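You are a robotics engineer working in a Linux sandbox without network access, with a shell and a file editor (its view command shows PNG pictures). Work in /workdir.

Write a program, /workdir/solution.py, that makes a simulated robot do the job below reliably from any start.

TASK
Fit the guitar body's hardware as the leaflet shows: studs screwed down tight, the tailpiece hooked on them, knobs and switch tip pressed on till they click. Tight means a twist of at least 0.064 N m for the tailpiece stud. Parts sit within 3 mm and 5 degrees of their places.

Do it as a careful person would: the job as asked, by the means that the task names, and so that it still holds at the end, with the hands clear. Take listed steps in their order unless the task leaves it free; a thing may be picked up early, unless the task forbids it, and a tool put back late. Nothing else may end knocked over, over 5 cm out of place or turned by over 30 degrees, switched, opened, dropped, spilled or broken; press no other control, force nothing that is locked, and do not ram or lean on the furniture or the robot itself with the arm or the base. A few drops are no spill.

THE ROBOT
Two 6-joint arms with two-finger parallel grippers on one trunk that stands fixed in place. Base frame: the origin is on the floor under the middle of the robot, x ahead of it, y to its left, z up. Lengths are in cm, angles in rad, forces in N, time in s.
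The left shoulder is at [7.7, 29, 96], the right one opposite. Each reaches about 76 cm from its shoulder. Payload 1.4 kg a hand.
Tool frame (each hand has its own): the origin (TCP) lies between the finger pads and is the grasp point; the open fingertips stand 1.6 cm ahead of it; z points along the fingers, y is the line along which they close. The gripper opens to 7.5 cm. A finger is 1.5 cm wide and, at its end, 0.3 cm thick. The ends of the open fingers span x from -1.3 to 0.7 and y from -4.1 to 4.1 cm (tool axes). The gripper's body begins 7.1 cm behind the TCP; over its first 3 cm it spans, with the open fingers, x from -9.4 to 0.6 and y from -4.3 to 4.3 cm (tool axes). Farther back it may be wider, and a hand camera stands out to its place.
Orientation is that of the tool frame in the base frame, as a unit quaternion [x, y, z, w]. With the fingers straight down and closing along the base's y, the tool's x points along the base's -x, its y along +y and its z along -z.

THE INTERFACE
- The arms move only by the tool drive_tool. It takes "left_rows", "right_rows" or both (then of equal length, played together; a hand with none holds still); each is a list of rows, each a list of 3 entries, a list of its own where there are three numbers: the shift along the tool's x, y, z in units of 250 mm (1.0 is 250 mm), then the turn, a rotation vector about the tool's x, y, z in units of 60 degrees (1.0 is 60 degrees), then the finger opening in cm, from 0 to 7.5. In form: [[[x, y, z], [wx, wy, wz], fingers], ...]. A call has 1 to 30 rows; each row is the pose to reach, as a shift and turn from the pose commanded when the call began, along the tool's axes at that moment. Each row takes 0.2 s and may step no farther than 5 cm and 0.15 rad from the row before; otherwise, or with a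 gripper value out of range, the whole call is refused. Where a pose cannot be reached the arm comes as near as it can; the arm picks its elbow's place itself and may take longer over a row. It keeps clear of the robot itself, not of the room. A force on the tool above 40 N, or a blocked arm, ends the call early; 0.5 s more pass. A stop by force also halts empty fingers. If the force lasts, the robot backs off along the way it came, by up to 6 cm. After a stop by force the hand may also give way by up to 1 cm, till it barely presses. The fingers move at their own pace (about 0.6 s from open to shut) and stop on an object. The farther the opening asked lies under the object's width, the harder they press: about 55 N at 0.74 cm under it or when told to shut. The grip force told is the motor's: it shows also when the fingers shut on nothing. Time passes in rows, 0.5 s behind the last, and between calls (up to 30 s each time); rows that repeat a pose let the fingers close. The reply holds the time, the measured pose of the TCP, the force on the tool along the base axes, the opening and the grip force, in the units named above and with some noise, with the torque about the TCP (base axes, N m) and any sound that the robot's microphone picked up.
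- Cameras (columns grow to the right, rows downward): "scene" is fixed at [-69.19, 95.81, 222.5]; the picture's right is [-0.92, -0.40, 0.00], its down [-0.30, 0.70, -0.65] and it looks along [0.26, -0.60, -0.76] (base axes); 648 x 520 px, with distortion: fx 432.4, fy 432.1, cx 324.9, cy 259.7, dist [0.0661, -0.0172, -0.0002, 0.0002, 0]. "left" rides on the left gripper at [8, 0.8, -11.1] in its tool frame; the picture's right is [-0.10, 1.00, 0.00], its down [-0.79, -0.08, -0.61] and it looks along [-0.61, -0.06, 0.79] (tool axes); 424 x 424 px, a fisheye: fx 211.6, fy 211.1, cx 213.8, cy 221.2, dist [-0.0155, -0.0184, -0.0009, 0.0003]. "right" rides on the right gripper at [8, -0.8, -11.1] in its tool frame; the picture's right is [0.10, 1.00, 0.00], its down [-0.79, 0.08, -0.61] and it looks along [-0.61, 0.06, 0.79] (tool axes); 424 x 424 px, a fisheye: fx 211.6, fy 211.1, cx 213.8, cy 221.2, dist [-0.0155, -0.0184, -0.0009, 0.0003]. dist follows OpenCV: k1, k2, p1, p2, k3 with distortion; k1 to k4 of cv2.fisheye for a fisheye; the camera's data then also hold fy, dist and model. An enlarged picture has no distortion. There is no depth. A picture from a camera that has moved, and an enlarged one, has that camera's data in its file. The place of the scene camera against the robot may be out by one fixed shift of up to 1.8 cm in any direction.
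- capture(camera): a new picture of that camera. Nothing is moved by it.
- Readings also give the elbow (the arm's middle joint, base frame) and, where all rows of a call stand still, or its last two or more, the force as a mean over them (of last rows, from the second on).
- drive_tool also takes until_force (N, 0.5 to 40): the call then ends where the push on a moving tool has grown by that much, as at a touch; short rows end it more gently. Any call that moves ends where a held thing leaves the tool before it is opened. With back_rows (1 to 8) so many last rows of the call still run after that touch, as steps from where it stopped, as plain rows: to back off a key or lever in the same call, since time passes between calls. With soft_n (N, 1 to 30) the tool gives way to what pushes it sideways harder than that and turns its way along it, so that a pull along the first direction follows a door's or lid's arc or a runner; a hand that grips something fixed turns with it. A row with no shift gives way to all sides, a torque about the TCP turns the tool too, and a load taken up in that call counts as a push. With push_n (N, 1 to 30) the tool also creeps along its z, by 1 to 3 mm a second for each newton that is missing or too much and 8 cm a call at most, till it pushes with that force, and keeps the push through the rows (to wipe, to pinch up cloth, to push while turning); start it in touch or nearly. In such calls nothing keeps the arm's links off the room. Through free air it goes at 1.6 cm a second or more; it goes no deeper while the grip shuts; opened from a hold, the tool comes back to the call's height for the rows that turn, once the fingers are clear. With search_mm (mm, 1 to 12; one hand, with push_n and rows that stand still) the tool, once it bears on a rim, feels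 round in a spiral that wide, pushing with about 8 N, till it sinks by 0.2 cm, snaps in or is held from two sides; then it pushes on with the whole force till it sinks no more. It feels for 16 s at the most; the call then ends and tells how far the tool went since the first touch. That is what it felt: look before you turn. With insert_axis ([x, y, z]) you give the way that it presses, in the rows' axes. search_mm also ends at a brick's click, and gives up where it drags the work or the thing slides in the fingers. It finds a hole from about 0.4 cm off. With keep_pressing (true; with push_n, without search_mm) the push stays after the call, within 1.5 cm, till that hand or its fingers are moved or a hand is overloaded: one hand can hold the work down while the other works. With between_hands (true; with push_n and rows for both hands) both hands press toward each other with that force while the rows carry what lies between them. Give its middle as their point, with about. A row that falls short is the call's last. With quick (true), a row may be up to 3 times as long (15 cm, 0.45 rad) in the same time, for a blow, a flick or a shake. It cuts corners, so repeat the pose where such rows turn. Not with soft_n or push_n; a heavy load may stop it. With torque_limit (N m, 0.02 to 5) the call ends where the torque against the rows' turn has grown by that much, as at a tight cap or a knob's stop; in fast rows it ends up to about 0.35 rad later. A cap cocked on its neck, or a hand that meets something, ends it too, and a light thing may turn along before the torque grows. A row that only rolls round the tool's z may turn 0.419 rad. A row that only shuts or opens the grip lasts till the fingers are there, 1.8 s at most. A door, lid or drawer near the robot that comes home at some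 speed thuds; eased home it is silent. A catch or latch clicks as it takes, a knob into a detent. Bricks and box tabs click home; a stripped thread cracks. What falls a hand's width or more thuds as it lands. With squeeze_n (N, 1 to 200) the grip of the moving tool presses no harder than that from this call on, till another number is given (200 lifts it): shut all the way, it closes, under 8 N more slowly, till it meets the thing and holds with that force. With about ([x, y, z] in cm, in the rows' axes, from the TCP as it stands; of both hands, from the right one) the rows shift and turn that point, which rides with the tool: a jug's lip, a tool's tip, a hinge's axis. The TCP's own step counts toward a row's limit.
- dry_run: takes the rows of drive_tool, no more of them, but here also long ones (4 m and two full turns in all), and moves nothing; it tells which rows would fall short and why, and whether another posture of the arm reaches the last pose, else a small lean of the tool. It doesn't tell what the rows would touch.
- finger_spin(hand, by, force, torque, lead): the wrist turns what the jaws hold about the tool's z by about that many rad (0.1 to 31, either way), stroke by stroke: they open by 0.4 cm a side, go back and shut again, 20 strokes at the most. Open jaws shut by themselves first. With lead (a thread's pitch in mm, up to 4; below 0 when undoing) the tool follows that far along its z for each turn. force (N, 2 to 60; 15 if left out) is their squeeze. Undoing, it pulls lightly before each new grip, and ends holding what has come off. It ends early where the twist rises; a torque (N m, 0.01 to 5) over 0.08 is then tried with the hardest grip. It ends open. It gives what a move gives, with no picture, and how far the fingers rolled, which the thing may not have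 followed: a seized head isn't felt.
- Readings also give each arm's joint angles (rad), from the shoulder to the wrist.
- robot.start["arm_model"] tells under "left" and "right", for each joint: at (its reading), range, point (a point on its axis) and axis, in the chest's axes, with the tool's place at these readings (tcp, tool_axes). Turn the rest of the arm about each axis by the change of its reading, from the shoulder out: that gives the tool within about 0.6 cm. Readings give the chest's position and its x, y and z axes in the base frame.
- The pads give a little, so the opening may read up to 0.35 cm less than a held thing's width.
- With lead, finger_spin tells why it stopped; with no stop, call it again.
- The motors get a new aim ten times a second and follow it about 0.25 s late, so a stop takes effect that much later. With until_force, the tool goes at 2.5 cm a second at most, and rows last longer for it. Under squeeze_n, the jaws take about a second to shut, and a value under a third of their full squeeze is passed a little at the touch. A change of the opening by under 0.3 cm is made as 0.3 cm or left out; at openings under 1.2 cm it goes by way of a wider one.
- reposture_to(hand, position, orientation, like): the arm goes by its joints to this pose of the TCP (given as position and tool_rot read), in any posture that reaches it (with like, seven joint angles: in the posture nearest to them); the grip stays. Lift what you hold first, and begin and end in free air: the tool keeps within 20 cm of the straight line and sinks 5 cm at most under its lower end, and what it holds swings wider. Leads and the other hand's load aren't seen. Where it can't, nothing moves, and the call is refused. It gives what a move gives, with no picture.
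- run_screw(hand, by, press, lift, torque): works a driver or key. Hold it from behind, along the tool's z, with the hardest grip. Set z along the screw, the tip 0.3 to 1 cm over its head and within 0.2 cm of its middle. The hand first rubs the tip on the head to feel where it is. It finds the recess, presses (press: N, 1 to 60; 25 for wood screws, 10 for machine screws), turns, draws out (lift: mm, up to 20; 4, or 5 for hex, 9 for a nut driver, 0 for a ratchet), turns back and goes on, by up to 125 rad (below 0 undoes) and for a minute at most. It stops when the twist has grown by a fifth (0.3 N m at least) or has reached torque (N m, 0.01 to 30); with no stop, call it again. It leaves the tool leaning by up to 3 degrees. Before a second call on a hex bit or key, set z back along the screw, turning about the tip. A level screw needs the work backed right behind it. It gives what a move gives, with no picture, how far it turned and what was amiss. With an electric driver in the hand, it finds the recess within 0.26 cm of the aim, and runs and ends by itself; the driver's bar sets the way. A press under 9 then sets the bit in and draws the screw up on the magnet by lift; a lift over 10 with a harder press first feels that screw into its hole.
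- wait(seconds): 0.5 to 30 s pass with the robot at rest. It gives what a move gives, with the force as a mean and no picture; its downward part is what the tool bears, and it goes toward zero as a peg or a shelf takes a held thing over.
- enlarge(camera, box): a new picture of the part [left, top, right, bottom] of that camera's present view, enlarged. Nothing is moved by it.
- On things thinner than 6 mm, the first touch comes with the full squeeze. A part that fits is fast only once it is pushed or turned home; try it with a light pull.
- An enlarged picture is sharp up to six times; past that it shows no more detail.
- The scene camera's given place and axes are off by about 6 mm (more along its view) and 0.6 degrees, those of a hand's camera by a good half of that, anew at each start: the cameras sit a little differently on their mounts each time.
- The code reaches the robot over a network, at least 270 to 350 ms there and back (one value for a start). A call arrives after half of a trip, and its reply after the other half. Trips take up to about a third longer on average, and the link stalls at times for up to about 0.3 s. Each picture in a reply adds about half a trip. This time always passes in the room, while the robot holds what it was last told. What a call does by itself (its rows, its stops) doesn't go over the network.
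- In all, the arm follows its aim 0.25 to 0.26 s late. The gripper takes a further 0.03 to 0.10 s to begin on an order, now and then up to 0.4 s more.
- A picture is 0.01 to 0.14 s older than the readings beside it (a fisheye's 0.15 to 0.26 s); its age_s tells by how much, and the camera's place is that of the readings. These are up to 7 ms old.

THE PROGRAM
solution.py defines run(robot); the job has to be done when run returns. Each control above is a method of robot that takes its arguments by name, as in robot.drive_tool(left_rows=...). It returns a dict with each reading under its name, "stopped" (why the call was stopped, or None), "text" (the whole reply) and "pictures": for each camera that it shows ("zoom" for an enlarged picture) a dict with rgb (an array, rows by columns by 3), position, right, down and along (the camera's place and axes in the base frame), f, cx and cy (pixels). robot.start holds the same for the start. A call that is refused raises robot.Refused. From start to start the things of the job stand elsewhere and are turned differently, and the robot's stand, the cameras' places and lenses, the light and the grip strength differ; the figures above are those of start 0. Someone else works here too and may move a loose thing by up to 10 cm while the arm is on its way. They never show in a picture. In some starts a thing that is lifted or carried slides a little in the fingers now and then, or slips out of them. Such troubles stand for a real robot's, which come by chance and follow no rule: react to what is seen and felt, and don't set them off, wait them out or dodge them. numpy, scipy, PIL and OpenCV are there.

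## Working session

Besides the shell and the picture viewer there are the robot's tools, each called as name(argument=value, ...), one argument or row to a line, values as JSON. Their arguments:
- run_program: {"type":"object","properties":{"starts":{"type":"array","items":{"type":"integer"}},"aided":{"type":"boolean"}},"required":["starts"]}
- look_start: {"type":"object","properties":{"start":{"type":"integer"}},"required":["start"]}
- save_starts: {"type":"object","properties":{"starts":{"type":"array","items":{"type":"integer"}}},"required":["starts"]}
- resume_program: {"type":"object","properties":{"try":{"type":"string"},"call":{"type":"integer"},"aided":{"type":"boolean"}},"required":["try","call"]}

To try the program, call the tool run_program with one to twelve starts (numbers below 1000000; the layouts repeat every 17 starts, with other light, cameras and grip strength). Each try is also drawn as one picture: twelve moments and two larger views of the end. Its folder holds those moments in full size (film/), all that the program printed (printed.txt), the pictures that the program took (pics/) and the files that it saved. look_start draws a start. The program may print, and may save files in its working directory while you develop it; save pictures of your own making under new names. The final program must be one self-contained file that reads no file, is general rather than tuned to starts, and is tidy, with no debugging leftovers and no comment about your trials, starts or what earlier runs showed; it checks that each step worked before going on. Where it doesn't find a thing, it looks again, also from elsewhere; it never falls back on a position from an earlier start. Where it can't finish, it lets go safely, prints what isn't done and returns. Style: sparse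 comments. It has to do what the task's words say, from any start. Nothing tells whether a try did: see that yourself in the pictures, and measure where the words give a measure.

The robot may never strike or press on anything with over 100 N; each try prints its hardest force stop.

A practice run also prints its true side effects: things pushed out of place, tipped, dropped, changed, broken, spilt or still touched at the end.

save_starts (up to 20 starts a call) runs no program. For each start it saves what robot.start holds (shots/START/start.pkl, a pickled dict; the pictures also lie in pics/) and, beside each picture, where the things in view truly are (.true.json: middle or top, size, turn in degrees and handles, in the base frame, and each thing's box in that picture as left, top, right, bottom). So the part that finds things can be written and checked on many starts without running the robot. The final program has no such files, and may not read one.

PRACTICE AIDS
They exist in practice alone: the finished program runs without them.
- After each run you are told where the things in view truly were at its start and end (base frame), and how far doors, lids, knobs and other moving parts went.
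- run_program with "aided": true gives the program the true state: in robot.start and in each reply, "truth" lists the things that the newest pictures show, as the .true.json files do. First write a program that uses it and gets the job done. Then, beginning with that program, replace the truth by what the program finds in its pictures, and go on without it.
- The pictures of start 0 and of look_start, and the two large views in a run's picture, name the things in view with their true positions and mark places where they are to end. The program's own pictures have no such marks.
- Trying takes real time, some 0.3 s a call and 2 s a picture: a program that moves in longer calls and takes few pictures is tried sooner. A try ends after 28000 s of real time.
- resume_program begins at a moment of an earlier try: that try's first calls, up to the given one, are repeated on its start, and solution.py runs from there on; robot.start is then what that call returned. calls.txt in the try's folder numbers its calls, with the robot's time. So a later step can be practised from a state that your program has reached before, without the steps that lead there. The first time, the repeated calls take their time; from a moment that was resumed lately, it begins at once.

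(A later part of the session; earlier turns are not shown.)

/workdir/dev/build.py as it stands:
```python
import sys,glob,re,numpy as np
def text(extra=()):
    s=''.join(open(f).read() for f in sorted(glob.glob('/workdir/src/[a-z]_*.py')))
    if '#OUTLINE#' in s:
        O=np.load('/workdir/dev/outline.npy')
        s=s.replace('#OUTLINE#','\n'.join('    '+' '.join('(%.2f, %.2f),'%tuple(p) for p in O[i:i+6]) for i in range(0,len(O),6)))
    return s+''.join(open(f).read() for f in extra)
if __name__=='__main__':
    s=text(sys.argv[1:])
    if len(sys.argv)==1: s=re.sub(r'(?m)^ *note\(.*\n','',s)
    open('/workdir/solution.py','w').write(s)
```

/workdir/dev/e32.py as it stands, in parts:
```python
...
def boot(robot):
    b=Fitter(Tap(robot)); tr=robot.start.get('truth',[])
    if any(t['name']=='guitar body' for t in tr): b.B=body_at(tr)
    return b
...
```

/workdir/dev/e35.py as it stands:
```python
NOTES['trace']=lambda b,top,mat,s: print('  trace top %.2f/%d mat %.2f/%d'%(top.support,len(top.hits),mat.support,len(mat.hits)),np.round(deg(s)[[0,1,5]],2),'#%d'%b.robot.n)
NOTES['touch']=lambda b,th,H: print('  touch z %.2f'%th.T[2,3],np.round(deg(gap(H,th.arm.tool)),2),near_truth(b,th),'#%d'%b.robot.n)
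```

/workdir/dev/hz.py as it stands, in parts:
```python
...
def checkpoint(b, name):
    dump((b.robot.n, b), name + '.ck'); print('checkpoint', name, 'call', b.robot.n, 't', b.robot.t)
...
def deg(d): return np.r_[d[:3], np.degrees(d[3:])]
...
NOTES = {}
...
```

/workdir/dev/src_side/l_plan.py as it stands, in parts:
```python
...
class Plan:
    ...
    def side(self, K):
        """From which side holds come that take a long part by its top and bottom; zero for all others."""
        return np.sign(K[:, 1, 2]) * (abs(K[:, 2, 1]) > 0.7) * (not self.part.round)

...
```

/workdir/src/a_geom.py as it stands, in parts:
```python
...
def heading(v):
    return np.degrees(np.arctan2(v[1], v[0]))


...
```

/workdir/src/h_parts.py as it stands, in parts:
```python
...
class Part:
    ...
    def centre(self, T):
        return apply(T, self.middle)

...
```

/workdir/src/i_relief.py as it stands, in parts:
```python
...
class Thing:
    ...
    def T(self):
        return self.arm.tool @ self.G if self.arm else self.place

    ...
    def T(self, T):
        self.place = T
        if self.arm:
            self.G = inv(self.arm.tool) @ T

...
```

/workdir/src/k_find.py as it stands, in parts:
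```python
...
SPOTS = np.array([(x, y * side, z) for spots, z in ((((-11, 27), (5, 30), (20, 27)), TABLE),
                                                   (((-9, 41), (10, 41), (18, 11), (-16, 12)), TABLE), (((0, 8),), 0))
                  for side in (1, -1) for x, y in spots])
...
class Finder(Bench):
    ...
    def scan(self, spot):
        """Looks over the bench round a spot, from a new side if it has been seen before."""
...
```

View /tmp/m1.png

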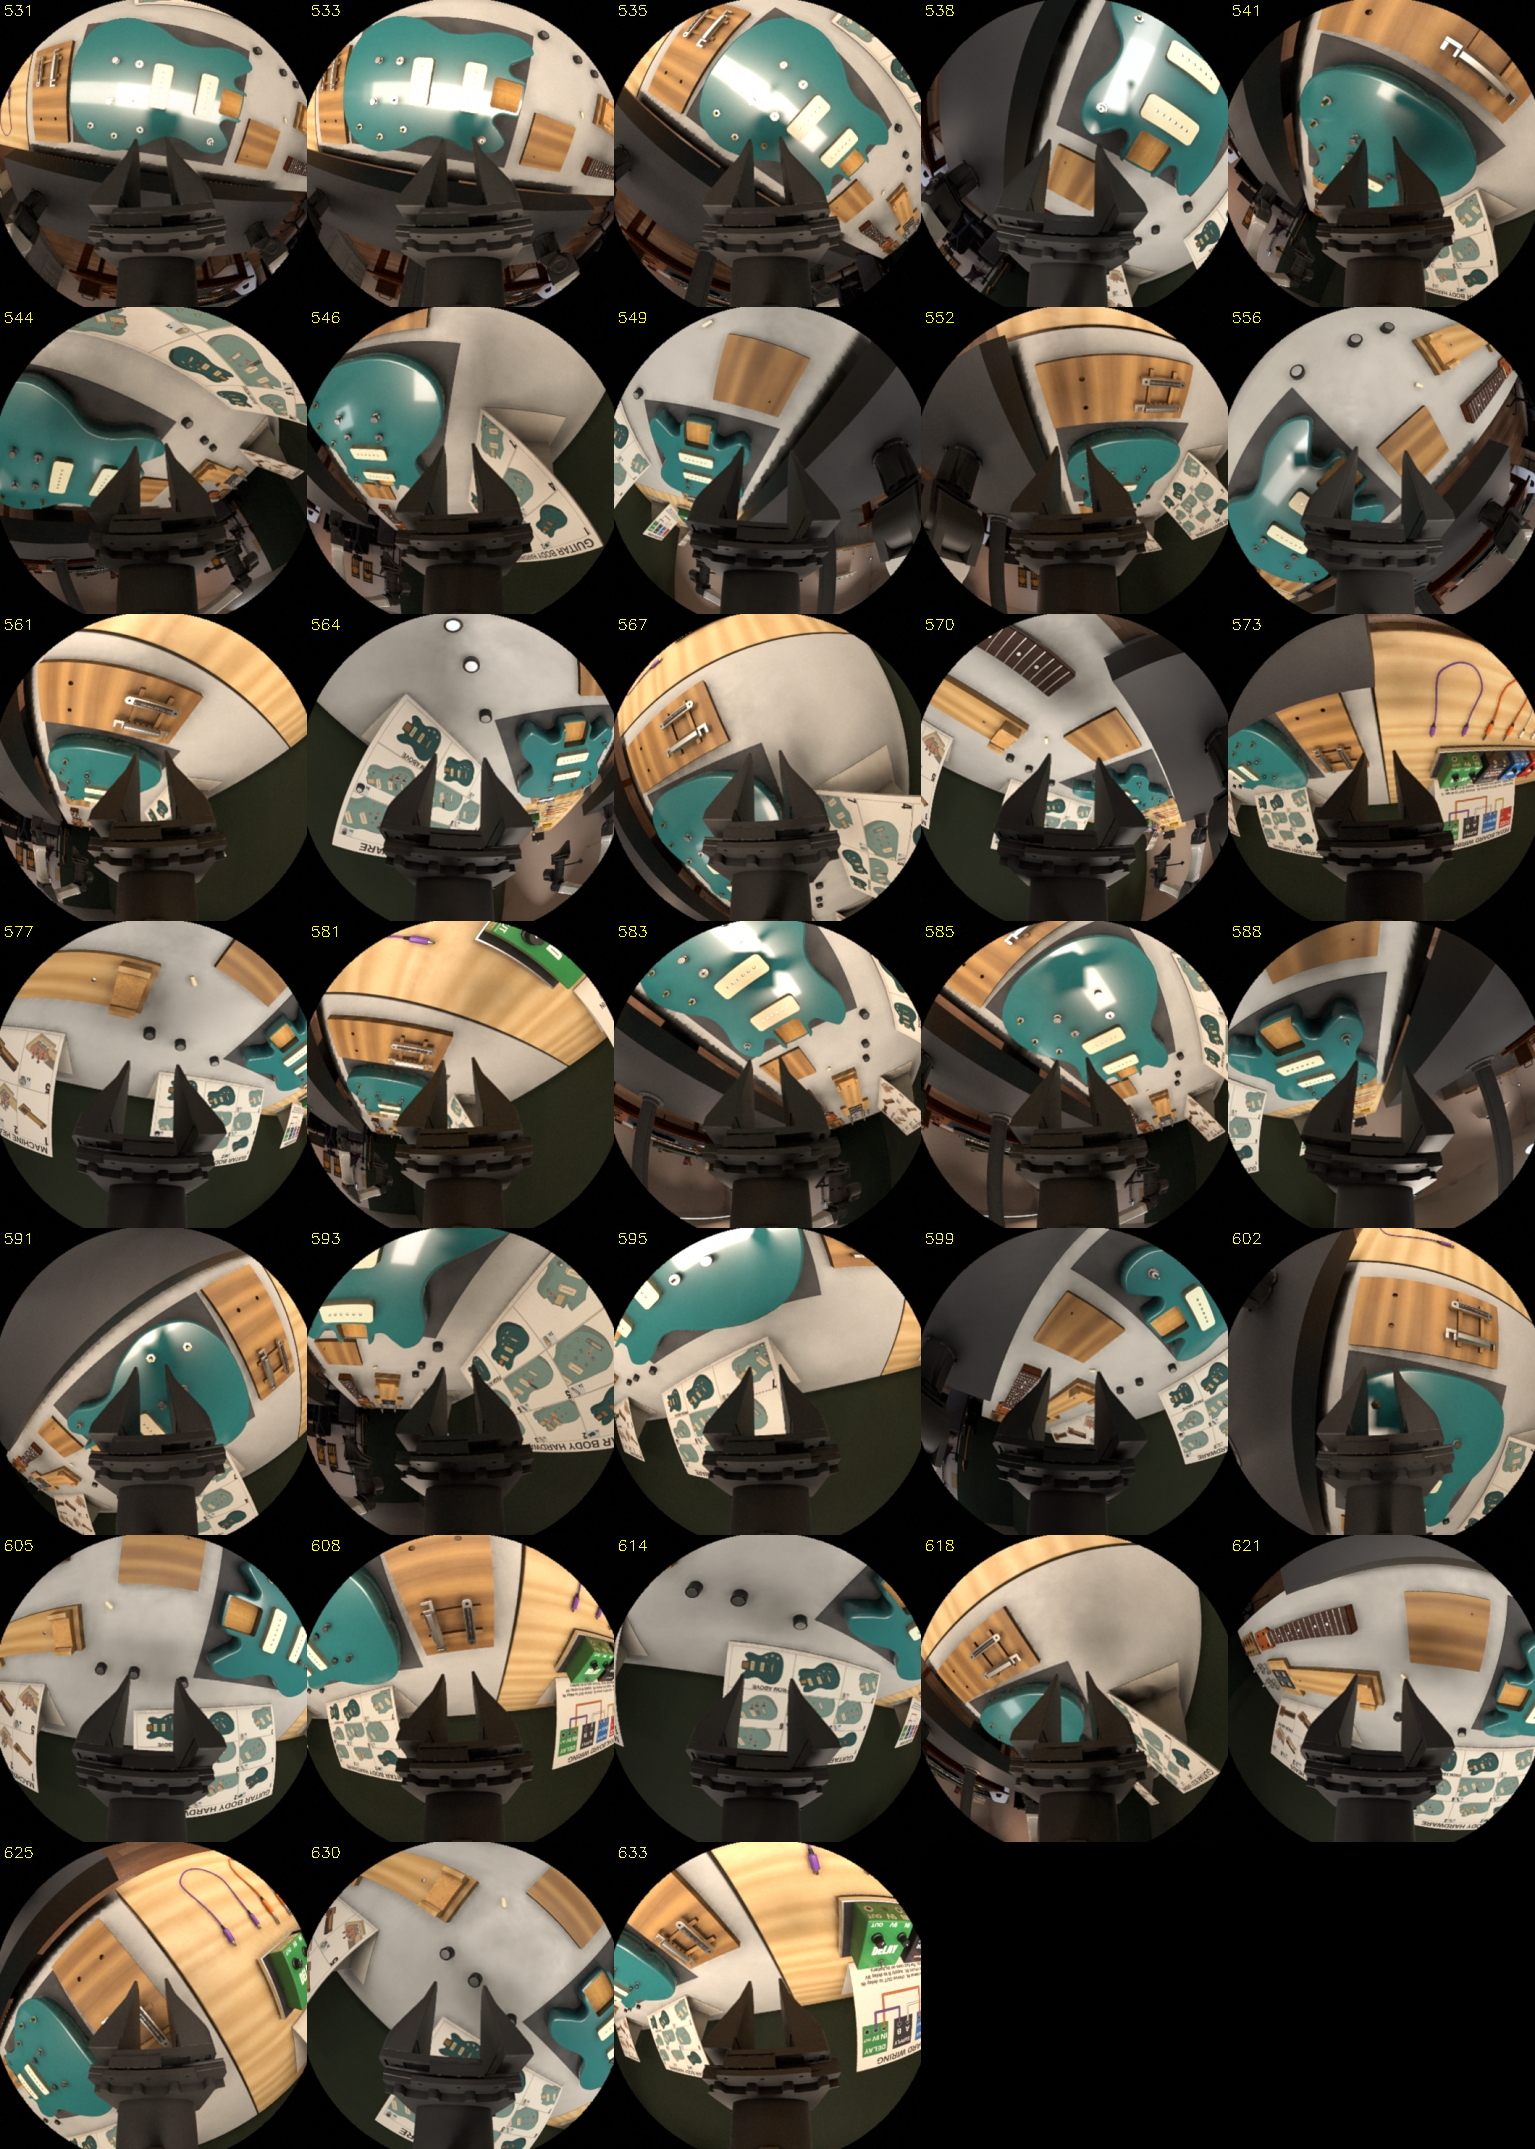

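View /tmp/m.png

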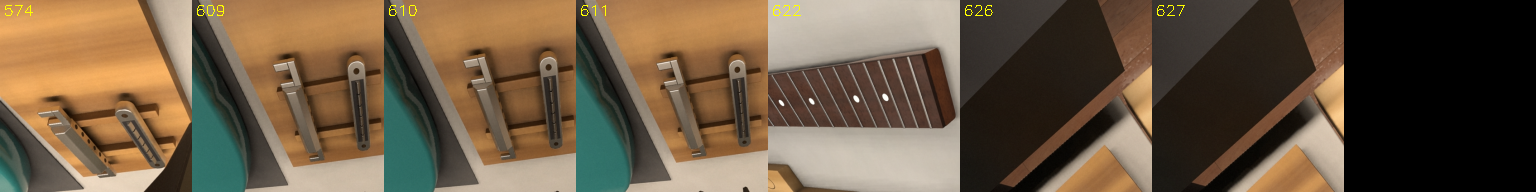

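```bash
cd /workdir; cat > dev/e40.py <<'E'
NOTES['lead']=lambda b,close,point,part,score,T: print('  lead',np.round(point,1),part.name,'%.2f'%score,np.round(part.centre(T),1))
NOTES['sight']=lambda arm,fit,shots: print('      sight %s %.2f n=%d' % (arm.side[0], fit.support, len(fit.hits)), np.round(deg(fit.x), 2))
@guarded
def run(robot):
    b=boot(robot)
    for k,s in enumerate(SPOTS[:6]):
        b.scan(s); print('scan',k,[(t.part.name,round(float(t.score),2),np.round(t.centre,1),int(heading(t.T[:3,0]))) for t in b.things]); checkpoint(b,'c%d'%k)
        if k==2: break
E
python3 dev/build.py dev/hz.py dev/e32.py dev/e35.py dev/e40.py
```

```text
(no output)
```

run_program(
  starts=[139],
  aided=true,
)

```text
start 139: the program ran to its end; ended at 69 s after 37 calls; force stops 0; side effects: none; picture: runs/086_start139/film.png
truly, at the start (base frame, cm): soapbar pickup middle [38.5, -21.5, 75.1], turned -47.0 degrees; soapbar pickup middle [40.2, -29.3, 75.1], turned 94.0 degrees; tailpiece middle [38.4, 28.6, 77.0], turned -87.0 degrees; bridge middle [38.1, 33.9, 76.9], turned -87.0 degrees; tailpiece stud middle [49.9, 28.5, 74.6], turned -12.0 degrees; control knob middle [49.6, -36.4, 74.8], turned -123.0 degrees; control knob middle [50.2, -29.5, 74.8], turned 76.0 degrees; control knob middle [51.7, -19.1, 74.8], turned 104.0 degrees; switch tip middle [36.6, -34.2, 74.4], turned -30.0 degrees; knob board middle [26.5, -26.5, 74.8], turned -90.0 degrees; guitar body middle [34.5, 3.0, 77.3], turned -90.0 degrees; parts board middle [31.7, 31.0, 75.1], turned -87.0 degrees; leaflet middle [68.5, -7.3, 87.3], turned -82.0 degrees
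truly, at the end (base frame, cm): soapbar pickup middle [38.5, -21.5, 75.1], turned -47.0 degrees; soapbar pickup middle [40.2, -29.3, 75.1], turned 94.0 degrees; tailpiece middle [38.4, 28.6, 77.0], turned -87.0 degrees; bridge middle [38.1, 33.9, 76.9], turned -87.0 degrees; tailpiece stud middle [49.9, 28.5, 74.6], turned -12.0 degrees; tailpiece stud middle [52.4, 16.3, 74.6], turned -98.0 degrees; control knob middle [49.6, -36.4, 74.8], turned -123.0 degrees; control knob middle [50.2, -29.5, 74.8], turned 76.0 degrees; control knob middle [51.7, -19.1, 74.8], turned 104.0 degrees; parts board middle [31.7, 31.0, 75.1], turned -87.0 degrees; bass ukulele neck middle [24.0, -64.5, 75.4], turned -90.0 degrees; guitar body middle [34.5, 3.0, 77.3], turned -90.0 degrees; knob board middle [26.5, -26.5, 74.8], turned -90.0 degrees; leaflet middle [68.5, -7.3, 87.3], turned -82.0 degrees; purple power lead middle [23.7, 57.5, 74.3]
```

```bash
cd /workdir; cut -c1-420 runs/086_start139/log.txt
```

```text
      sight l 0.65 n=585 [-0.36  1.32 -0.45 -2.66 -1.91 -0.15]
      sight l 0.66 n=498 [-0.06 -0.21  0.18 -0.18 -0.03 -0.08]
      fingers l 0.75 [-0.34 -0.01 -0.3  -0.21  0.11  0.06]
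      sight l 0.64 n=381 [-0.07 -0.05 -0.03 -0.31  0.01  0.14]
      sight l 0.72 n=427 [-0.    0.11  0.06  0.05  0.37 -0.01]
      sight l 0.71 n=321 [-0.15  0.04  0.19 -0.04  0.08 -0.02]
      sight l 0.71 n=382 [ 0.03 -0.06  0.01 -0.22  0.08 -0.05]
      sight l 0.70 n=392 [-0.13  0.04  0.11  0.33 -0.05  0.11]
  lead [-9.7 24.9 -2.4] switch tip 0.28 [-9.9 25.1 -2. ]
  lead [ 1.4 24.3 -2.4] stud 0.33 [ 0.  25.  -1.8]
  lead [-10.   30.5  -2.4] switch tip 0.27 [-10.2  30.4  -2. ]
  lead [ 0.7 32.1 -2.4] knob 0.33 [ 0.3 30.6 -1.7]
  lead [-0.3 25.2 -2.4] stud 0.32 [-0.5 24.9 -2.3]
scan 0 [('parts board', 0.85, array([-2.8, 28.1, -3.6]), 3)]
checkpoint c0 call 23 t 39.4
      sight l 0.68 n=386 [-0.09  0.03 -0.03 -0.01 -0.02  0.14]
  lead [ 4.4 24.  -3.3] pickup -0.03 [ 3.9 26.1 -1.7]
  lead [ 4.8 32.6  1.1] pickup 0.00 [0.  0.  1.1]
  lead [ 3.9 25.6 -1.3] tailpiece 0.44 [ 3.8 25.6 -1.4]
  lead [ 3.6 31.1 -1.5] bridge 0.81 [ 3.5 31.  -1.5]
  lead [ 8.  34.5 -2.4] switch tip 0.21 [ 9.  34.6 -3.9]
  lead [ 6.  27.2 -2.4] switch tip 0.42 [ 6.3 26.  -2.4]
  lead [ 1.6 28.1 -2.4] stud 0.37 [ 1.4 27.  -2.3]
  lead [ 3.6 28.4 -2.4] knob 0.09 [ 2.9 29.7 -1.7]
scan 1 [('parts board', 0.85, array([-2.8, 28.1, -3.6]), 3), ('tailpiece', 0.44, array([ 3.8, 25.6, -1.4]), -176), ('bridge', 0.81, array([ 3.5, 31. , -1.5]), 3)]
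checkpoint c1 call 33 t 51.2
      sight l 0.74 n=156 [ 0.09 -0.02  0.06 -0.37 -0.14 -0.2 ]
  lead [18.  14.  -3.8] stud 0.90 [18.  13.2 -3.8]
  lead [15.5 25.6 -3.8] stud 0.79 [15.4 25.5 -3.8]
scan 2 [('parts board', 0.85, array([-2.8, 28.1, -3.6]), 3), ('tailpiece', 0.44, array([ 3.8, 25.6, -1.4]), -176), ('bridge', 0.81, array([ 3.5, 31. , -1.5]), 3), ('stud', 0.9, array([18. , 13.2, -3.8]), -8), ('stud', 0.79, array([15.4, 25.5, -3.8]), 76)]
checkpoint c2 call 37 t 64.6
```

```bash
cd /workdir; ls src; wc -l src/*; cat src/k_find.py
```

```text
a_geom.py
b_shape.py
c_body.py
d_shot.py
e_chain.py
f_arm.py
g_sight.py
h_parts.py
i_relief.py
j_bench.py
k_find.py
l_plan.py
m_work.py
n_job.py
   107 src/a_geom.py
   128 src/b_shape.py
    66 src/c_body.py
   163 src/d_shot.py
   163 src/e_chain.py
   216 src/f_arm.py
    32 src/g_sight.py
   122 src/h_parts.py
   113 src/i_relief.py
   227 src/j_bench.py
   270 src/k_find.py
   134 src/l_plan.py
   330 src/m_work.py
   159 src/n_job.py
  2230 total
# ---------------------------------------------------------------- finding the parts

SPOTS = np.array([(x, y * side, z) for spots, z in ((((-11, 27), (5, 30), (20, 27)), TABLE),
                                                   (((-9, 41), (10, 41), (18, 11), (-16, 12)), TABLE), (((0, 8),), 0))
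                  for side in (1, -1) for x, y in spots])


def leans(T):
    return 12 < angle(T[:3, 2], Z) < 75


def looseness(T, shift, degrees, rise=0.03):
    """How far a resting part may be from its pose T; heights are known best on the body."""
    lean = 5 if leans(T) else 1
    return spread(np.eye(4), [shift, shift, rise if T[2, 3] > -0.5 else max(rise, 0.12), lean, lean, degrees])


def perches(part, rest):
    """Poses in which a part may stay when it falls onto its fitting, straight or askew."""
    if part.round:
        tilts = [turn(Z, yaw) @ turn(Y, tilt) for yaw in range(0, 360, 30) for tilt in (25, 50)]
    else:
        tilts = [turn(X, -18), turn(X, 18), turn(Y, -8), turn(Y, 8)]
    return [raised(rest, height) for height in (-0.15, 0.1, 0.45)] + [rest @ pose(0.4 * Z, R) for R in tilts]


def looks_like(part, T, shot):
    """Tells the small parts apart by their shades, taken against what lies round them."""
    hull = cv2.convexHull(np.round(shot.project(apply(T, part.shape.points))).astype(np.int32))
    mask = cv2.fillConvexPoly(np.zeros(shot.seen.shape, np.uint8), hull, 1)
    n = 2 * int(0.15 * shot.scale(part.centre(T))) + 1
    masks = [cv2.erode(mask, np.ones((n, n)))] + [cv2.dilate(mask, np.ones((k, k))) for k in (n, 4 * n)]
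    inner, near, far = [m * shot.seen > 0.5 for m in masks]
    if min(inner.sum(), (far & ~near).sum()) < 8:
        return False
    light = np.log(shot.rgb.mean(2) + 20)
    dark, bright = np.percentile(light[inner], [12, 88]) - np.median(light[far & ~near])
    span = bright - dark
    return {STUD: span > 0.4 and dark < -0.2, KNOB: dark < -0.35, TIP: dark > -0.2 and span < 0.45}[part]


def lacks_poles(part, T, shot):
    """Whether a close-up belies a pickup, by showing no row of screws along its top."""
    if part is not PICKUP or shot.k is not None:
        return False
    u = shot.project(apply(T, grid([-3.1, -1.2], [3.05, 1.25], 0.1, part.size[2])))
    colour, seen = np.log(30 + sample(shot.rgb, u)), sample(shot.seen, u) > 0.5
    rough = norm(colour[6:] - colour[1:-5], axis=2) * seen[6:] * seen[1:-5]
    rough = rough.reshape(7, 8, 5, 5).mean((1, 3)) + 0.012
    return np.median(rough[:, 2] / np.maximum(rough[:, 0], rough[:, 4])) < 1.8


def unlike(part, T, shot):
    return 0.17 * (part in SMALL and not looks_like(part, T, shot)) + 0.25 * lacks_poles(part, T, shot)


class Finder(Bench):
    def __init__(self, robot):
        super().__init__(robot)
        self.eyes, self.duds, self.lost = {}, [], 0

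    def floor(self):
        """The surfaces that a part can rest on."""
        return self.ground.plus([thing.points for thing in self.things if thing.part in BOARDS])

    def refit(self, part, T, shots, prior, relief, reach=0.4):
        """Fits a part to pictures, with little trust in the distance that a small one's size suggests."""
        ray = np.r_[part.centre(T) - shots[0].eye, 0, 0, 0]
        prior = prior - (0.8 if part in LARGE else 0.975) * np.outer(ray, ray) / (ray @ inv(prior) @ ray)
        return Fit(Among(part.shape, T, relief), T, shots, prior, np.geomspace(reach, 0.05, 5), part.centre(T))

    def matches(self, part, shot, point, radius, count=4, but=None):
        """Resting poses of a part that would show near a point in a picture, the best fitting first."""
        floor, relief, guesses, found = self.floor(), self.relief(but), [], []
        railed = part in (TAILPIECE, BRIDGE)
        for z in (TABLE,) if part in BOARDS else (TABLE, TABLE + KNOB_BOARD.brow, TABLE + PARTS_BOARD.brow, 0):
            for top in (z, RAILS) if railed and z == TABLE + PARTS_BOARD.brow else (z,):
                spot = shot.on_level(shot.project(point), top + part.brow) - part.brow * Z
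                if (abs(floor.at(grid(spot - radius - 0.5, spot + radius + 0.5, 0.4, 0)) - z) < 0.25).any():
                    guesses += likely_poses(part, shot, spot, radius, count)
        for T in guesses:
            centre, z = part.centre(T), part.floor(T)
            under = floor.at(centre, 0.3)
            if abs(under - z) < 0.3:
                T = pose((shot.eye - centre) * (under - z) / (shot.eye - centre)[2]) @ T
            fit = self.refit(part, T, [shot], looseness(T, 0.3, 8), relief)
            points = apply(fit.T, (part.shape.points - part.middle) * [0.8, 0.8, 1] + part.middle)
            sunk = (floor.at(points) - points[:, 2]).max() > 0.3
            if leans(T):
                afloat = floor.at(centre, 1.5) < z + 0.3
            elif railed and abs(under - TABLE - PARTS_BOARD.brow) < 0.1:
                afloat = abs(z - RAILS) > 0.1
            else:
                afloat = z > under + 0.3
            taken = part in SMALL and self.occupied(part.centre(fit.T), but)
            score = fit.all_round(shot) / part.contrast - 0.15 * sunk - 0.1 * afloat - 0.3 * taken
            if score > 0.2:
                found.append((score - unlike(part, fit.T, shot), fit.T))
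        found.sort(key=lambda f: -f[0])
        if self.lost and part in LARGE and shot.k is None and guesses and all(score < 0.65 for score, _ in found):
            found += [f for T in [T for _, T in found[:2]] + guesses[:1] for f in self.propped(part, T, shot, relief)]
        return sorted(found, key=lambda f: -f[0]) or [(0, np.eye(4))]

    def propped(self, part, T, shot, relief):
        """Poses near T of a long part that has fallen on uneven ground and lies with a side or an end up."""
        ray = shot.eye - part.centre(T)
        ground = relief.at(apply(T, grid(-part.size[:2] / 2 - 0.3, part.size[:2] / 2 + 0.3, 0.3, 0)), 0.2)
        for roll, pitch in zip(*combinations((-25, 0, 25), (-12, 0, 12))) if np.ptp(ground) > 0.3 else ():
            U = T @ pose(part.middle, turn(X, roll) @ turn(Y, pitch)) @ pose(-part.middle)
            rise = part.floor(T) - part.floor(U) if roll or pitch else ground.max() - part.floor(T)
            U = pose(ray * rise / ray[2]) @ U
            for reach in (0.8, 0.4):
                fit = self.refit(part, U, [shot], spread(U, [0.4, 0.4, 0.4, 8, 5, 4]), relief, reach)
                U = fit.T
            if part.floor(U) > ground.min() - 0.4:
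                yield fit.all_round(shot) / part.contrast - 0.1 - unlike(part, U, shot), U

    def occupied(self, point, but=None):
        return (any(norm(point[:2] - at) < 0.5 for at, _ in self.body.fittings)
                or any(t.near(point, 0.1) for t in self.things if t.part in LARGE and t is not but and t.score > 0.5))

    def missing(self, part):
        return max(part.count - sum(thing.part is part and thing.score > 0.5 for thing in self.things), 0)

    def known(self, point, part):
        return (any(thing.near(point, 0.6) for thing in self.things if thing.part in LARGE + SMALL * (part in SMALL))
                or part in SMALL and any(norm(point[:2] - at) < 1.3 for at, _ in self.body.fittings))

    def add(self, thing):
        """Notes a sighting. What had been taken for a small part may turn out to be an end of a long one."""
        covers = thing.part in LARGE and thing.score > 0.5
        self.things = [t for t in self.things
                       if not (covers and t.part in SMALL and t.score < 1 and thing.near(t.centre, 0.6))] + [thing]

    def nearer(self, point):
        return min(self.arms, key=lambda arm: norm((arm.cal.shoulder - point)[:2]) - 12 * (arm is self.busy))

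    def leads(self, shot, spot):
        """Points of a whole view that are worth a close-up, with the parts that may lie there."""
        floor, levels = self.floor(), np.arange(0, TABLE - 0.1, -0.2)[:, None]
        for part in filter(self.missing, LARGE):
            for score, T in self.matches(part, shot, spot, 13, 3):
                if score > 0.36:
                    yield part.centre(T), (part,)
        for score, point in specks(shot, spot, 14, 14) if any(map(self.missing, SMALL)) else ():
            line = shot.eye + (point - shot.eye) * (levels + 0.6 - shot.eye[2]) / (point - shot.eye)[2]
            point = line[np.argmax(floor.at(line) > levels[:, 0] - 0.1)]
            on_bench = -21.5 < point[0] < (32 if abs(point[1]) > 23 else 23) and -50 < point[1] < 38.6 + self.lost
            if score > 0.095 and on_bench and (point[2] < 0 or self.lost):
                yield point, SMALL

    def scan(self, spot):
        """Looks over the bench round a spot, from a new side if it has been seen before."""
        arm, eyes = self.nearer(spot), self.eyes.setdefault(tuple(spot), [])
        self.use(arm)
        self.travel(arm, self.viewpoint(arm, spot, 27, 7, eyes[-2:]))
        shot = self.view(arm)[0]
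        eyes.append(shot.eye)
        for part in BOARDS:
            old = [thing for thing in self.things if thing.part is part]
            score, T = self.matches(part, shot, spot, 13, 4, *old)[0]
            if score > max([0.55] + [thing.score for thing in old]):
                self.things = [thing for thing in self.things if thing not in old] + [Thing(part, T, score)]
        for point, parts in self.leads(shot, spot):
            if self.known(point, parts[0]) or sum(norm(point - p) < 1 for p in self.duds) >= len(eyes):
                continue
            close = arm.picture(point, 2.5 + 1.1 * max(part.shape.span for part in parts))
            found = [(*self.matches(part, close, point, 1.4)[0], part) for part in parts]
            score, T, part = max(found, key=lambda m: m[0])
            note('lead', self, close, point, part, score, T)
            if score > 0.43 and not self.known(part.centre(T), part):
                self.add(Thing(part, part.nearest(T, np.eye(4)), score))
            else:
                self.duds.append(point)

    def survey(self):
        """Looks over both sides of the bench, and farther round as long as parts are missing."""
        for spot in SPOTS[:6]:
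            with suppress(Trouble):
                self.scan(spot)
        unseen = list(range(6, len(SPOTS) - 2))
        while unseen and any(map(self.missing, LARGE + SMALL)):
            kin = [t.centre for t in self.things if t.part.count > 1 and self.missing(t.part)]
            kin = kin or [self.busy.tool[:3, 3]]
            i = min(unseen, key=lambda i: norm(SPOTS[i] - kin, axis=1).min() + 30 * (SPOTS[i, 1] * kin[0][1] < 0))
            unseen.remove(i)
            with suppress(Trouble):
                self.scan(SPOTS[i])

    def prune(self):
        """Drops sightings that are clearly poorer than as many others of their kind as the job has."""
        self.things = [thing for thing in self.things if thing.part.count >
                       sum(t.part is thing.part and t.score > thing.score + 0.1 for t in self.things)]

    def doubt(self, thing):
        """Drops the least certain sighting that hems a thing in; if it is a real part, it is sought again later."""
        near = [t for t in self.things
                if t is not thing and t.part not in BOARDS and t.score < 1 and t.near(thing.centre, 6)]
        if near:
            self.things.remove(min(near, key=lambda t: t.score))

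    def find(self, part, near):
        """A loose part of a kind; if none is known, it is sought all over the bench, first near a point."""
        self.prune()
        order = norm(SPOTS - near, axis=1)
        for _ in range(2 * len(SPOTS)):
            loose = [thing for thing in self.things if thing.part is part and not thing.fitted]
            if loose:
                return min(loose, key=lambda t: t.centre[0] + 60 * t.failures - 100 * min(t.score, 0.55)
                           - 100 * t.near(near, 1))
            spot = SPOTS[order.argmin()]
            order[order.argmin()] += 45
            with suppress(Trouble):
                self.scan(spot)
        raise Hopeless('no %s is to be seen' % part.name)

    def glance(self, thing):
        """The likeliest pose of a resting thing in a close view from a new side, with its score."""
        arm, part = self.nearer(thing.centre), thing.part
        self.use(arm)
        self.travel(arm, self.viewpoint(arm, thing.centre, 12 + part.shape.span * 0.6, 1, thing.eyes[-2:]))
        whole, close = self.view(arm, (thing.centre, 3 + 1.1 * part.shape.span))
        for board in self.things:
            if board.part in BOARDS and board.near(thing.centre, 5):
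                fit = self.refit(board.part, board.T, [whole], looseness(board.T, 0.3, 1), self.relief(board), 0.8)
                board.T = fit.T if fit.support > 0.55 else board.T
        fit = self.refit(part, thing.T, [close], spread(np.eye(4), [0.3, 0.3, 0.2, 6, 6, 8]), self.relief(thing), 0.6)
        discount = 0.08 + 0.12 * (part is TIP) + 0.25 * lacks_poles(part, fit.T, close)
        stayed = fit.all_round(close) / part.contrast - discount, fit.T
        score, T = max(self.matches(part, close, thing.centre, 1.8, 7, thing)[0], stayed, key=lambda m: m[0])
        note('locate', self, thing, close, score, T)
        return score, T

    def locate(self, thing):
        """Looks at a resting thing until its pose is plain, and forgets it if it is not there."""
        score, T = self.glance(thing)
        for least in (0, 0.3):
            if least <= score < 0.5:
                thing.eyes.append(self.busy.camera[:3, 3])
                score, T = max((score, T), self.glance(thing), key=lambda m: m[0])
        if score < 0.36:
            self.forget(thing)
        thing.T, thing.score = thing.part.nearest(T, thing.T), max(score, thing.score)

    def retrieve(self, thing, rest):
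        """Looks closely where a thing has been lost. Over its fitting it may have fallen as far as the pose rest."""
        part, relief, spot, starts = thing.part, self.relief(), thing.centre, []
        if norm(spot[:2] - rest[:2, 3]) < 3.5:
            spot, starts = rest[:3, 3], perches(part, rest)
        spot = np.r_[spot[:2], self.floor().at(spot) + part.brow]
        arm, prior = self.nearer(spot), spread(rest, [0.1, 0.1, 0.3, 5, 5, 2 + 3 * part.round])
        self.use(arm)
        for _ in range(3 if starts else 2):
            self.travel(arm, self.viewpoint(arm, spot, 13 + 0.6 * part.shape.span, 2, thing.eyes[-2:]))
            close = self.view(arm, (spot, 7 + 1.1 * part.shape.span))[1]
            thing.eyes.append(close.eye)
            found = self.matches(part, close, spot, 3.8, 7)
            for fit in [self.refit(part, T, [close], prior, relief) for T in starts]:
                if fit.T[2, 3] > rest[2, 3] - 0.4 and not lacks_poles(part, fit.T, close):
                    found.append((fit.all_round(close) / part.contrast + 0.08 - unlike(part, fit.T, close), fit.T))
            note('retrieve', self, thing, rest, close, found, len(starts))
            for score, T in sorted(found, key=lambda f: -f[0]):
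                if score > 0.55 and not any(t.near(part.centre(T), 0.2) for t in self.things if t.part not in BOARDS):
                    thing.T = part.nearest(T, thing.T)
                    return self.things.append(thing)

    def forget(self, thing):
        self.lost, self.duds = 8, []
        self.things.remove(thing)
        raise Trouble('the %s is gone' % thing.part.name)
```

```bash
cd /workdir; cat src/h_parts.py; cat /tmp/t5.py; cat dev/rp.py; cat dev/e40.py
```

```text
# ---------------------------------------------------------------- the parts
# A part's frame has its origin in the middle of the end that goes down, and z up as fitted.

def tailpiece_shape():
    section = [(-0.85, 0), (0.85, 0), (0.85, 0.8), (0.36, 1.35), (-0.42, 1.35), (-0.85, 0.8)]
    ears = [block([side * x0, y0, 0.2], [side * x1, y1, 0.68]) for side in (-1, 1)
            for x0, x1, y0, y1 in ((3.28, 5.06, 0.29, 0.84), (3.28, 3.64, -0.84, 0.29), (4.56, 5.06, -0.84, 0.29))]
    creases = np.vstack([stroke([-3.28, y, z], [3.28, y, z], Z, 0.4) for y, z in section[3:5]])
    return Group(Placed(Prism(section, -3.28, 3.28), frame([Y, Z, X])), *ears, marks=creases)


def bridge_shape():
    holes = [shifted(ring(0.215, 0.87, 12), [x, 0]) for x in POSTS[:, 0]]
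    return Group(Prism(rounded(8.77, 1.35, 0.674), 0, 0.87, 0.2), block([-2.95, -0.2, 0.87], [2.95, 0.2, 1.15], 9),
                 marks=np.vstack(holes + [loop(rounded(6.1, 1.0, 0), 0.87, 0.3)]))


class Part:
    """A kind of part, of which the job has `count`.

    It rests at some tilts, each with a step of the headings to try; its plainest edges then lie at about
    the height `brow`. It is taken at the height `waist`, and may be set down at the tilts `lays`.
    """

    def __init__(self, name, count, shape, brow, rests, period=360, waist=0.0, squeeze=30, lays=(0,), contrast=1.0):
        self.name, self.count, self.shape, self.brow, self.contrast = name, count, shape, brow, contrast
        self.waist, self.squeeze, self.lays, self.round = waist, squeeze, lays, isinstance(shape, Lathe)
        self.middle, self.size = (shape.points.min(0) + shape.points.max(0)) / 2, np.ptp(shape.points, axis=0)
        self.rests = [turn(Z, np.arange(0, period, step)) @ turn(Y, tilt) for tilt, step in rests]
        self.spins = pose(R=turn(Z, np.arange(0, 360, 15 if self.round else period)))

    def resting(self, R, spot):
        """The pose with the middle over a spot of a level surface."""
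        lowest = ((self.shape.points - self.middle) @ R[..., 2, :, None]).min(-2)
        return pose(spot - lowest * Z - R @ self.middle, R)

    def nearest(self, T, like):
        """The pose that looks the same as T and is turned most like another."""
        if self.round:
            return pose(T[:3, 3], swing(like[:3, 2], T[:3, 2]) @ like[:3, :3])
        return max(T @ self.spins, key=lambda U: U[:3, 0] @ like[:3, 0])

    def centre(self, T):
        return apply(T, self.middle)

    def floor(self, T):
        return apply(T, self.shape.points)[:, 2].min()


PICKUP = Part('pickup', 2, Prism(rounded(8.64, 3.53, 0.65, 3), 0, 2.23, 0.25), 2.23, [(0, 5)], 180, 1.85, 25)
STUD = Part('stud', 2, Lathe([(0.29, 0), (0.385, 0.1), (0.385, 1.04), (0.648, 1.04), (0.648, 1.175), (0.38, 1.175),
                              (0.38, 1.86), (0.648, 1.86), (0.648, 2.175), (0.605, 2.22)],
                             [(0.29, 0), (0.648, 1.04), (0.648, 1.175), (0.648, 1.86), (0.648, 2.175), (0.605, 2.22)],
                             0.08),
            0.7, [(90, 10), (0, 360), (180, 360)], waist=1.6, lays=(90,), contrast=0.79)
TAILPIECE = Part('tailpiece', 1, tailpiece_shape(), 0.8, [(0, 4)], waist=0.5)
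BRIDGE = Part('bridge', 1, bridge_shape(), 0.87, [(0, 4)], 180, waist=0.5)
KNOB = Part('knob', 3, Lathe([(1.25, 0), (1.185, 1.42), (1.055, 1.58)],
                             [(0.31, 0), (1.25, 0), (1.185, 1.42), (1.055, 1.58), (0.86, 1.585)]),
            1.4, [(0, 360), (180, 360), (92, 15), (37, 20)], waist=1.05, squeeze=35, lays=(0, 92, 180))
TIP = Part('switch tip', 1, Lathe([(0.363, 0), (0.484, 1.22), (0.444, 1.566), (0.2, 1.772)],
                                  [(0.363, 0), (0.191, 0), (0.444, 1.566), (0.2, 1.772)], 0.06),
           0.45, [(84.5, 10), (96.5, 10), (0, 360)], waist=1.22, squeeze=25, lays=(84.5, 0))
KNOB_BOARD = Part('knob board', 1, Prism(rounded(12.5, 12.5, 0), 0, 1.03, 0.6), 1.03, [(0, 3)], 90)
PARTS_BOARD = Part('parts board', 1, Prism(rounded(27, 13, 0), 0, 1.58, 0.8), 1.58, [(0, 2)], 180)
LANDMARKS = PICKUP, BRIDGE, KNOB
BOARDS, LARGE, SMALL = (KNOB_BOARD, PARTS_BOARD), (PICKUP, TAILPIECE, BRIDGE), (STUD, KNOB, TIP)


def peaks(score, apart, count):
    """The cells of the highest summits of a map."""
    top = np.argwhere(score >= cv2.dilate(score, np.ones((2 * int(apart) + 1,) * 2)))
    return top[np.argsort(-score[tuple(top.T)])[:count]]


def edge_maps(colour, seen):
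    """How plain an edge each pixel shows, for eight directions of its normal."""
    gx, gy = np.gradient(colour / 0.07, axis=(0, 1))
    a = np.arange(8) * np.pi / 8
    plain = np.array([np.minimum(norm(gx * c + gy * s, axis=2), 1) for c, s in zip(np.cos(a), np.sin(a))])
    maps = (plain - 0.6 * np.roll(plain, 4, 0)) * seen + 0.25 * (1 - seen)
    return [cv2.dilate(m.astype(np.float32), np.ones((2, 2))) for m in maps]


def likely_poses(part, shot, spot, radius, count):
    """Slides the part's outline over the picture near a spot of a surface; gives the best poses of each tilt."""
    px, z = min(np.clip(45 / part.shape.span, 3.5, 18), 1.1 * shot.scale(spot)), spot[2] + part.brow
    slide, half = int(radius * px), int(0.75 * part.shape.span * px) + 2
    maps = edge_maps(*shot.plan(grid(spot - (slide + half) / px, spot + (slide + half + 0.5) / px, 1 / px, z)))
    best = []
    for rests in part.rests:
        found, kept = [], []
        for T in part.resting(rests, spot):
            samples = carried(T, part.shape.edges(apply(inv(T), shot.eye)))
            rays = np.array([samples[:, 0], samples[:, 0] + 0.01 * samples[:, 1]]) - shot.eye
            here, ahead = (shot.eye + rays * (z - shot.eye[2]) / rays[..., 2:] - spot)[..., :2] * px
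            bins = np.round(np.arctan2(*((ahead - here) * [1, -1]).T) * 8 / np.pi).astype(int) % 8
            cells = np.unique(np.c_[np.clip(np.round(here + half + 0.5), 0, 2 * half).astype(int), bins], axis=0)
            score = sum(maps[k][i:i + 2 * slide + 1, j:j + 2 * slide + 1] for i, j, k in cells) / len(cells)
            found += [(score[i, j], pose([(i - slide) / px, (j - slide) / px, 0]) @ T)
                      for i, j in peaks(score, px, 1 + int(radius / 4))]
        for _, T in sorted(found, key=lambda f: -f[0]):
            if len(kept) < count and all(norm(gap(T, U) * [1, 1, 1, 4, 4, 4]) > 1 for U in kept):
                kept.append(T)
        best += kept
    return best


def specks(shot, spot, radius, count):
    """Places that stand out from their surroundings in every direction, with how much they do."""
    P = grid(spot - radius - 2, spot + radius + 2, 0.12, spot[2] + 0.6)
    colour, seen = shot.plan(P)
    light = colour.mean(2)
    channels = np.dstack([light, -light, 2 * (colour[..., :2].mean(2) - colour[..., 2])])
    ends = np.round(15 + 15 * ring(1, 0, 24)[:, 0, :2]).astype(int).tolist()
    bars = [cv2.line(np.zeros((31, 31), np.uint8), ends[k], ends[k + 12], 1) for k in range(12)]
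    rest = channels - np.max([cv2.morphologyEx(channels, cv2.MORPH_OPEN, bar & bar[::-1, ::-1]) for bar in bars], 0)
    score = cv2.GaussianBlur(np.clip(rest.max(2) - 0.02, 0, 0.3) * seen, (0, 0), 3.5)
    score = score * (norm(P - spot, axis=2) < radius)
    return [(score[i, j], P[i, j]) for i, j in peaks(score, 10, count) if seen[i, j] > 0.5]


exec(open('/tmp/t.py').read().split("if __name__")[0])
b=Fitter(R()); run='085_start139'; B=np.array([34.5,3.05,78.4])
for w,zs,spot in ((24,(25,26,27,29,30),SPOTS[0]),(33,(34,35,36,37,39,40,41,42,43,45),SPOTS[1])):
    s,sup=cam(b,pic(run,w),B); print('view',w,sup)
    for part in BOARDS:
        old=[t for t in b.things if t.part is part]
        score,T=b.matches(part,s,spot,13,4,*old)[0]; print(part.name,'%.2f'%score,np.round(part.centre(T),1),heading(T[:3,0]))
        if score>max([.55]+[t.score for t in old]): b.things=[t for t in b.things if t not in old]+[Thing(part,T,score)]
    for part in LARGE: print(part.name,[(round(float(x[0]),2),np.round(part.centre(x[1]),1)) for x in b.matches(part,s,spot,13,3) if x[0]>.3])
    for z in zs:
        close=Shot(pic(run,z),s.T); p=close.on_level(close.size/2,-1.5)
        out=[]
        for part in LARGE+SMALL:
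            sc,T=b.matches(part,close,p,1.4)[0]; out.append('%s %.2f %s'%(part.name[:4],sc,np.round(part.centre(T),1)) if sc>.3 else '')
        print(z,np.round(p,1),'span %.1f'%(424/close.scale(p)),out)
# replay a run offline from a checkpoint: replay(run, ck, notes)
import sys,glob,os,numpy as np
def replay(run,ck,setup=None,stop=None,off=0):
    d=sorted(glob.glob('/workdir/runs/%s*'%run))[0]; G={'__name__':'sol'}
    exec(compile(open(d+'/solution.py').read(),'sol','exec'),G)
    st,L=G['load'](d+'/log.pkl')
    class End(BaseException): pass
    class R:
        start=st; n=0
        class Refused(Exception): pass
        def __getattr__(s,name):
            def call(**kw):
                if s.n>=len(L) or (stop and s.n+off>=stop): raise End
                n,k,r=L[s.n]; s.n+=1; assert n==name,(s.n,n,name); return r
            return call
    r=R(); G['checkpoint']=lambda *a:None
    if ck is None: b=G['boot'](r); k=0
    else: b=G['restore'](r,os.path.basename(d)+'/s%d'%ck); r.n=b.robot.n-off; k=ck
    if setup: setup(G,b)
    try: G['play'](b,k)
    except End: pass
    return G,b
NOTES['lead']=lambda b,close,point,part,score,T: print('  lead',np.round(point,1),part.name,'%.2f'%score,np.round(part.centre(T),1))
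NOTES['sight']=lambda arm,fit,shots: print('      sight %s %.2f n=%d' % (arm.side[0], fit.support, len(fit.hits)), np.round(deg(fit.x), 2))
@guarded
def run(robot):
    b=boot(robot)
    for k,s in enumerate(SPOTS[:6]):
        b.scan(s); print('scan',k,[(t.part.name,round(float(t.score),2),np.round(t.centre,1),int(heading(t.T[:3,0]))) for t in b.things]); checkpoint(b,'c%d'%k)
        if k==2: break
```

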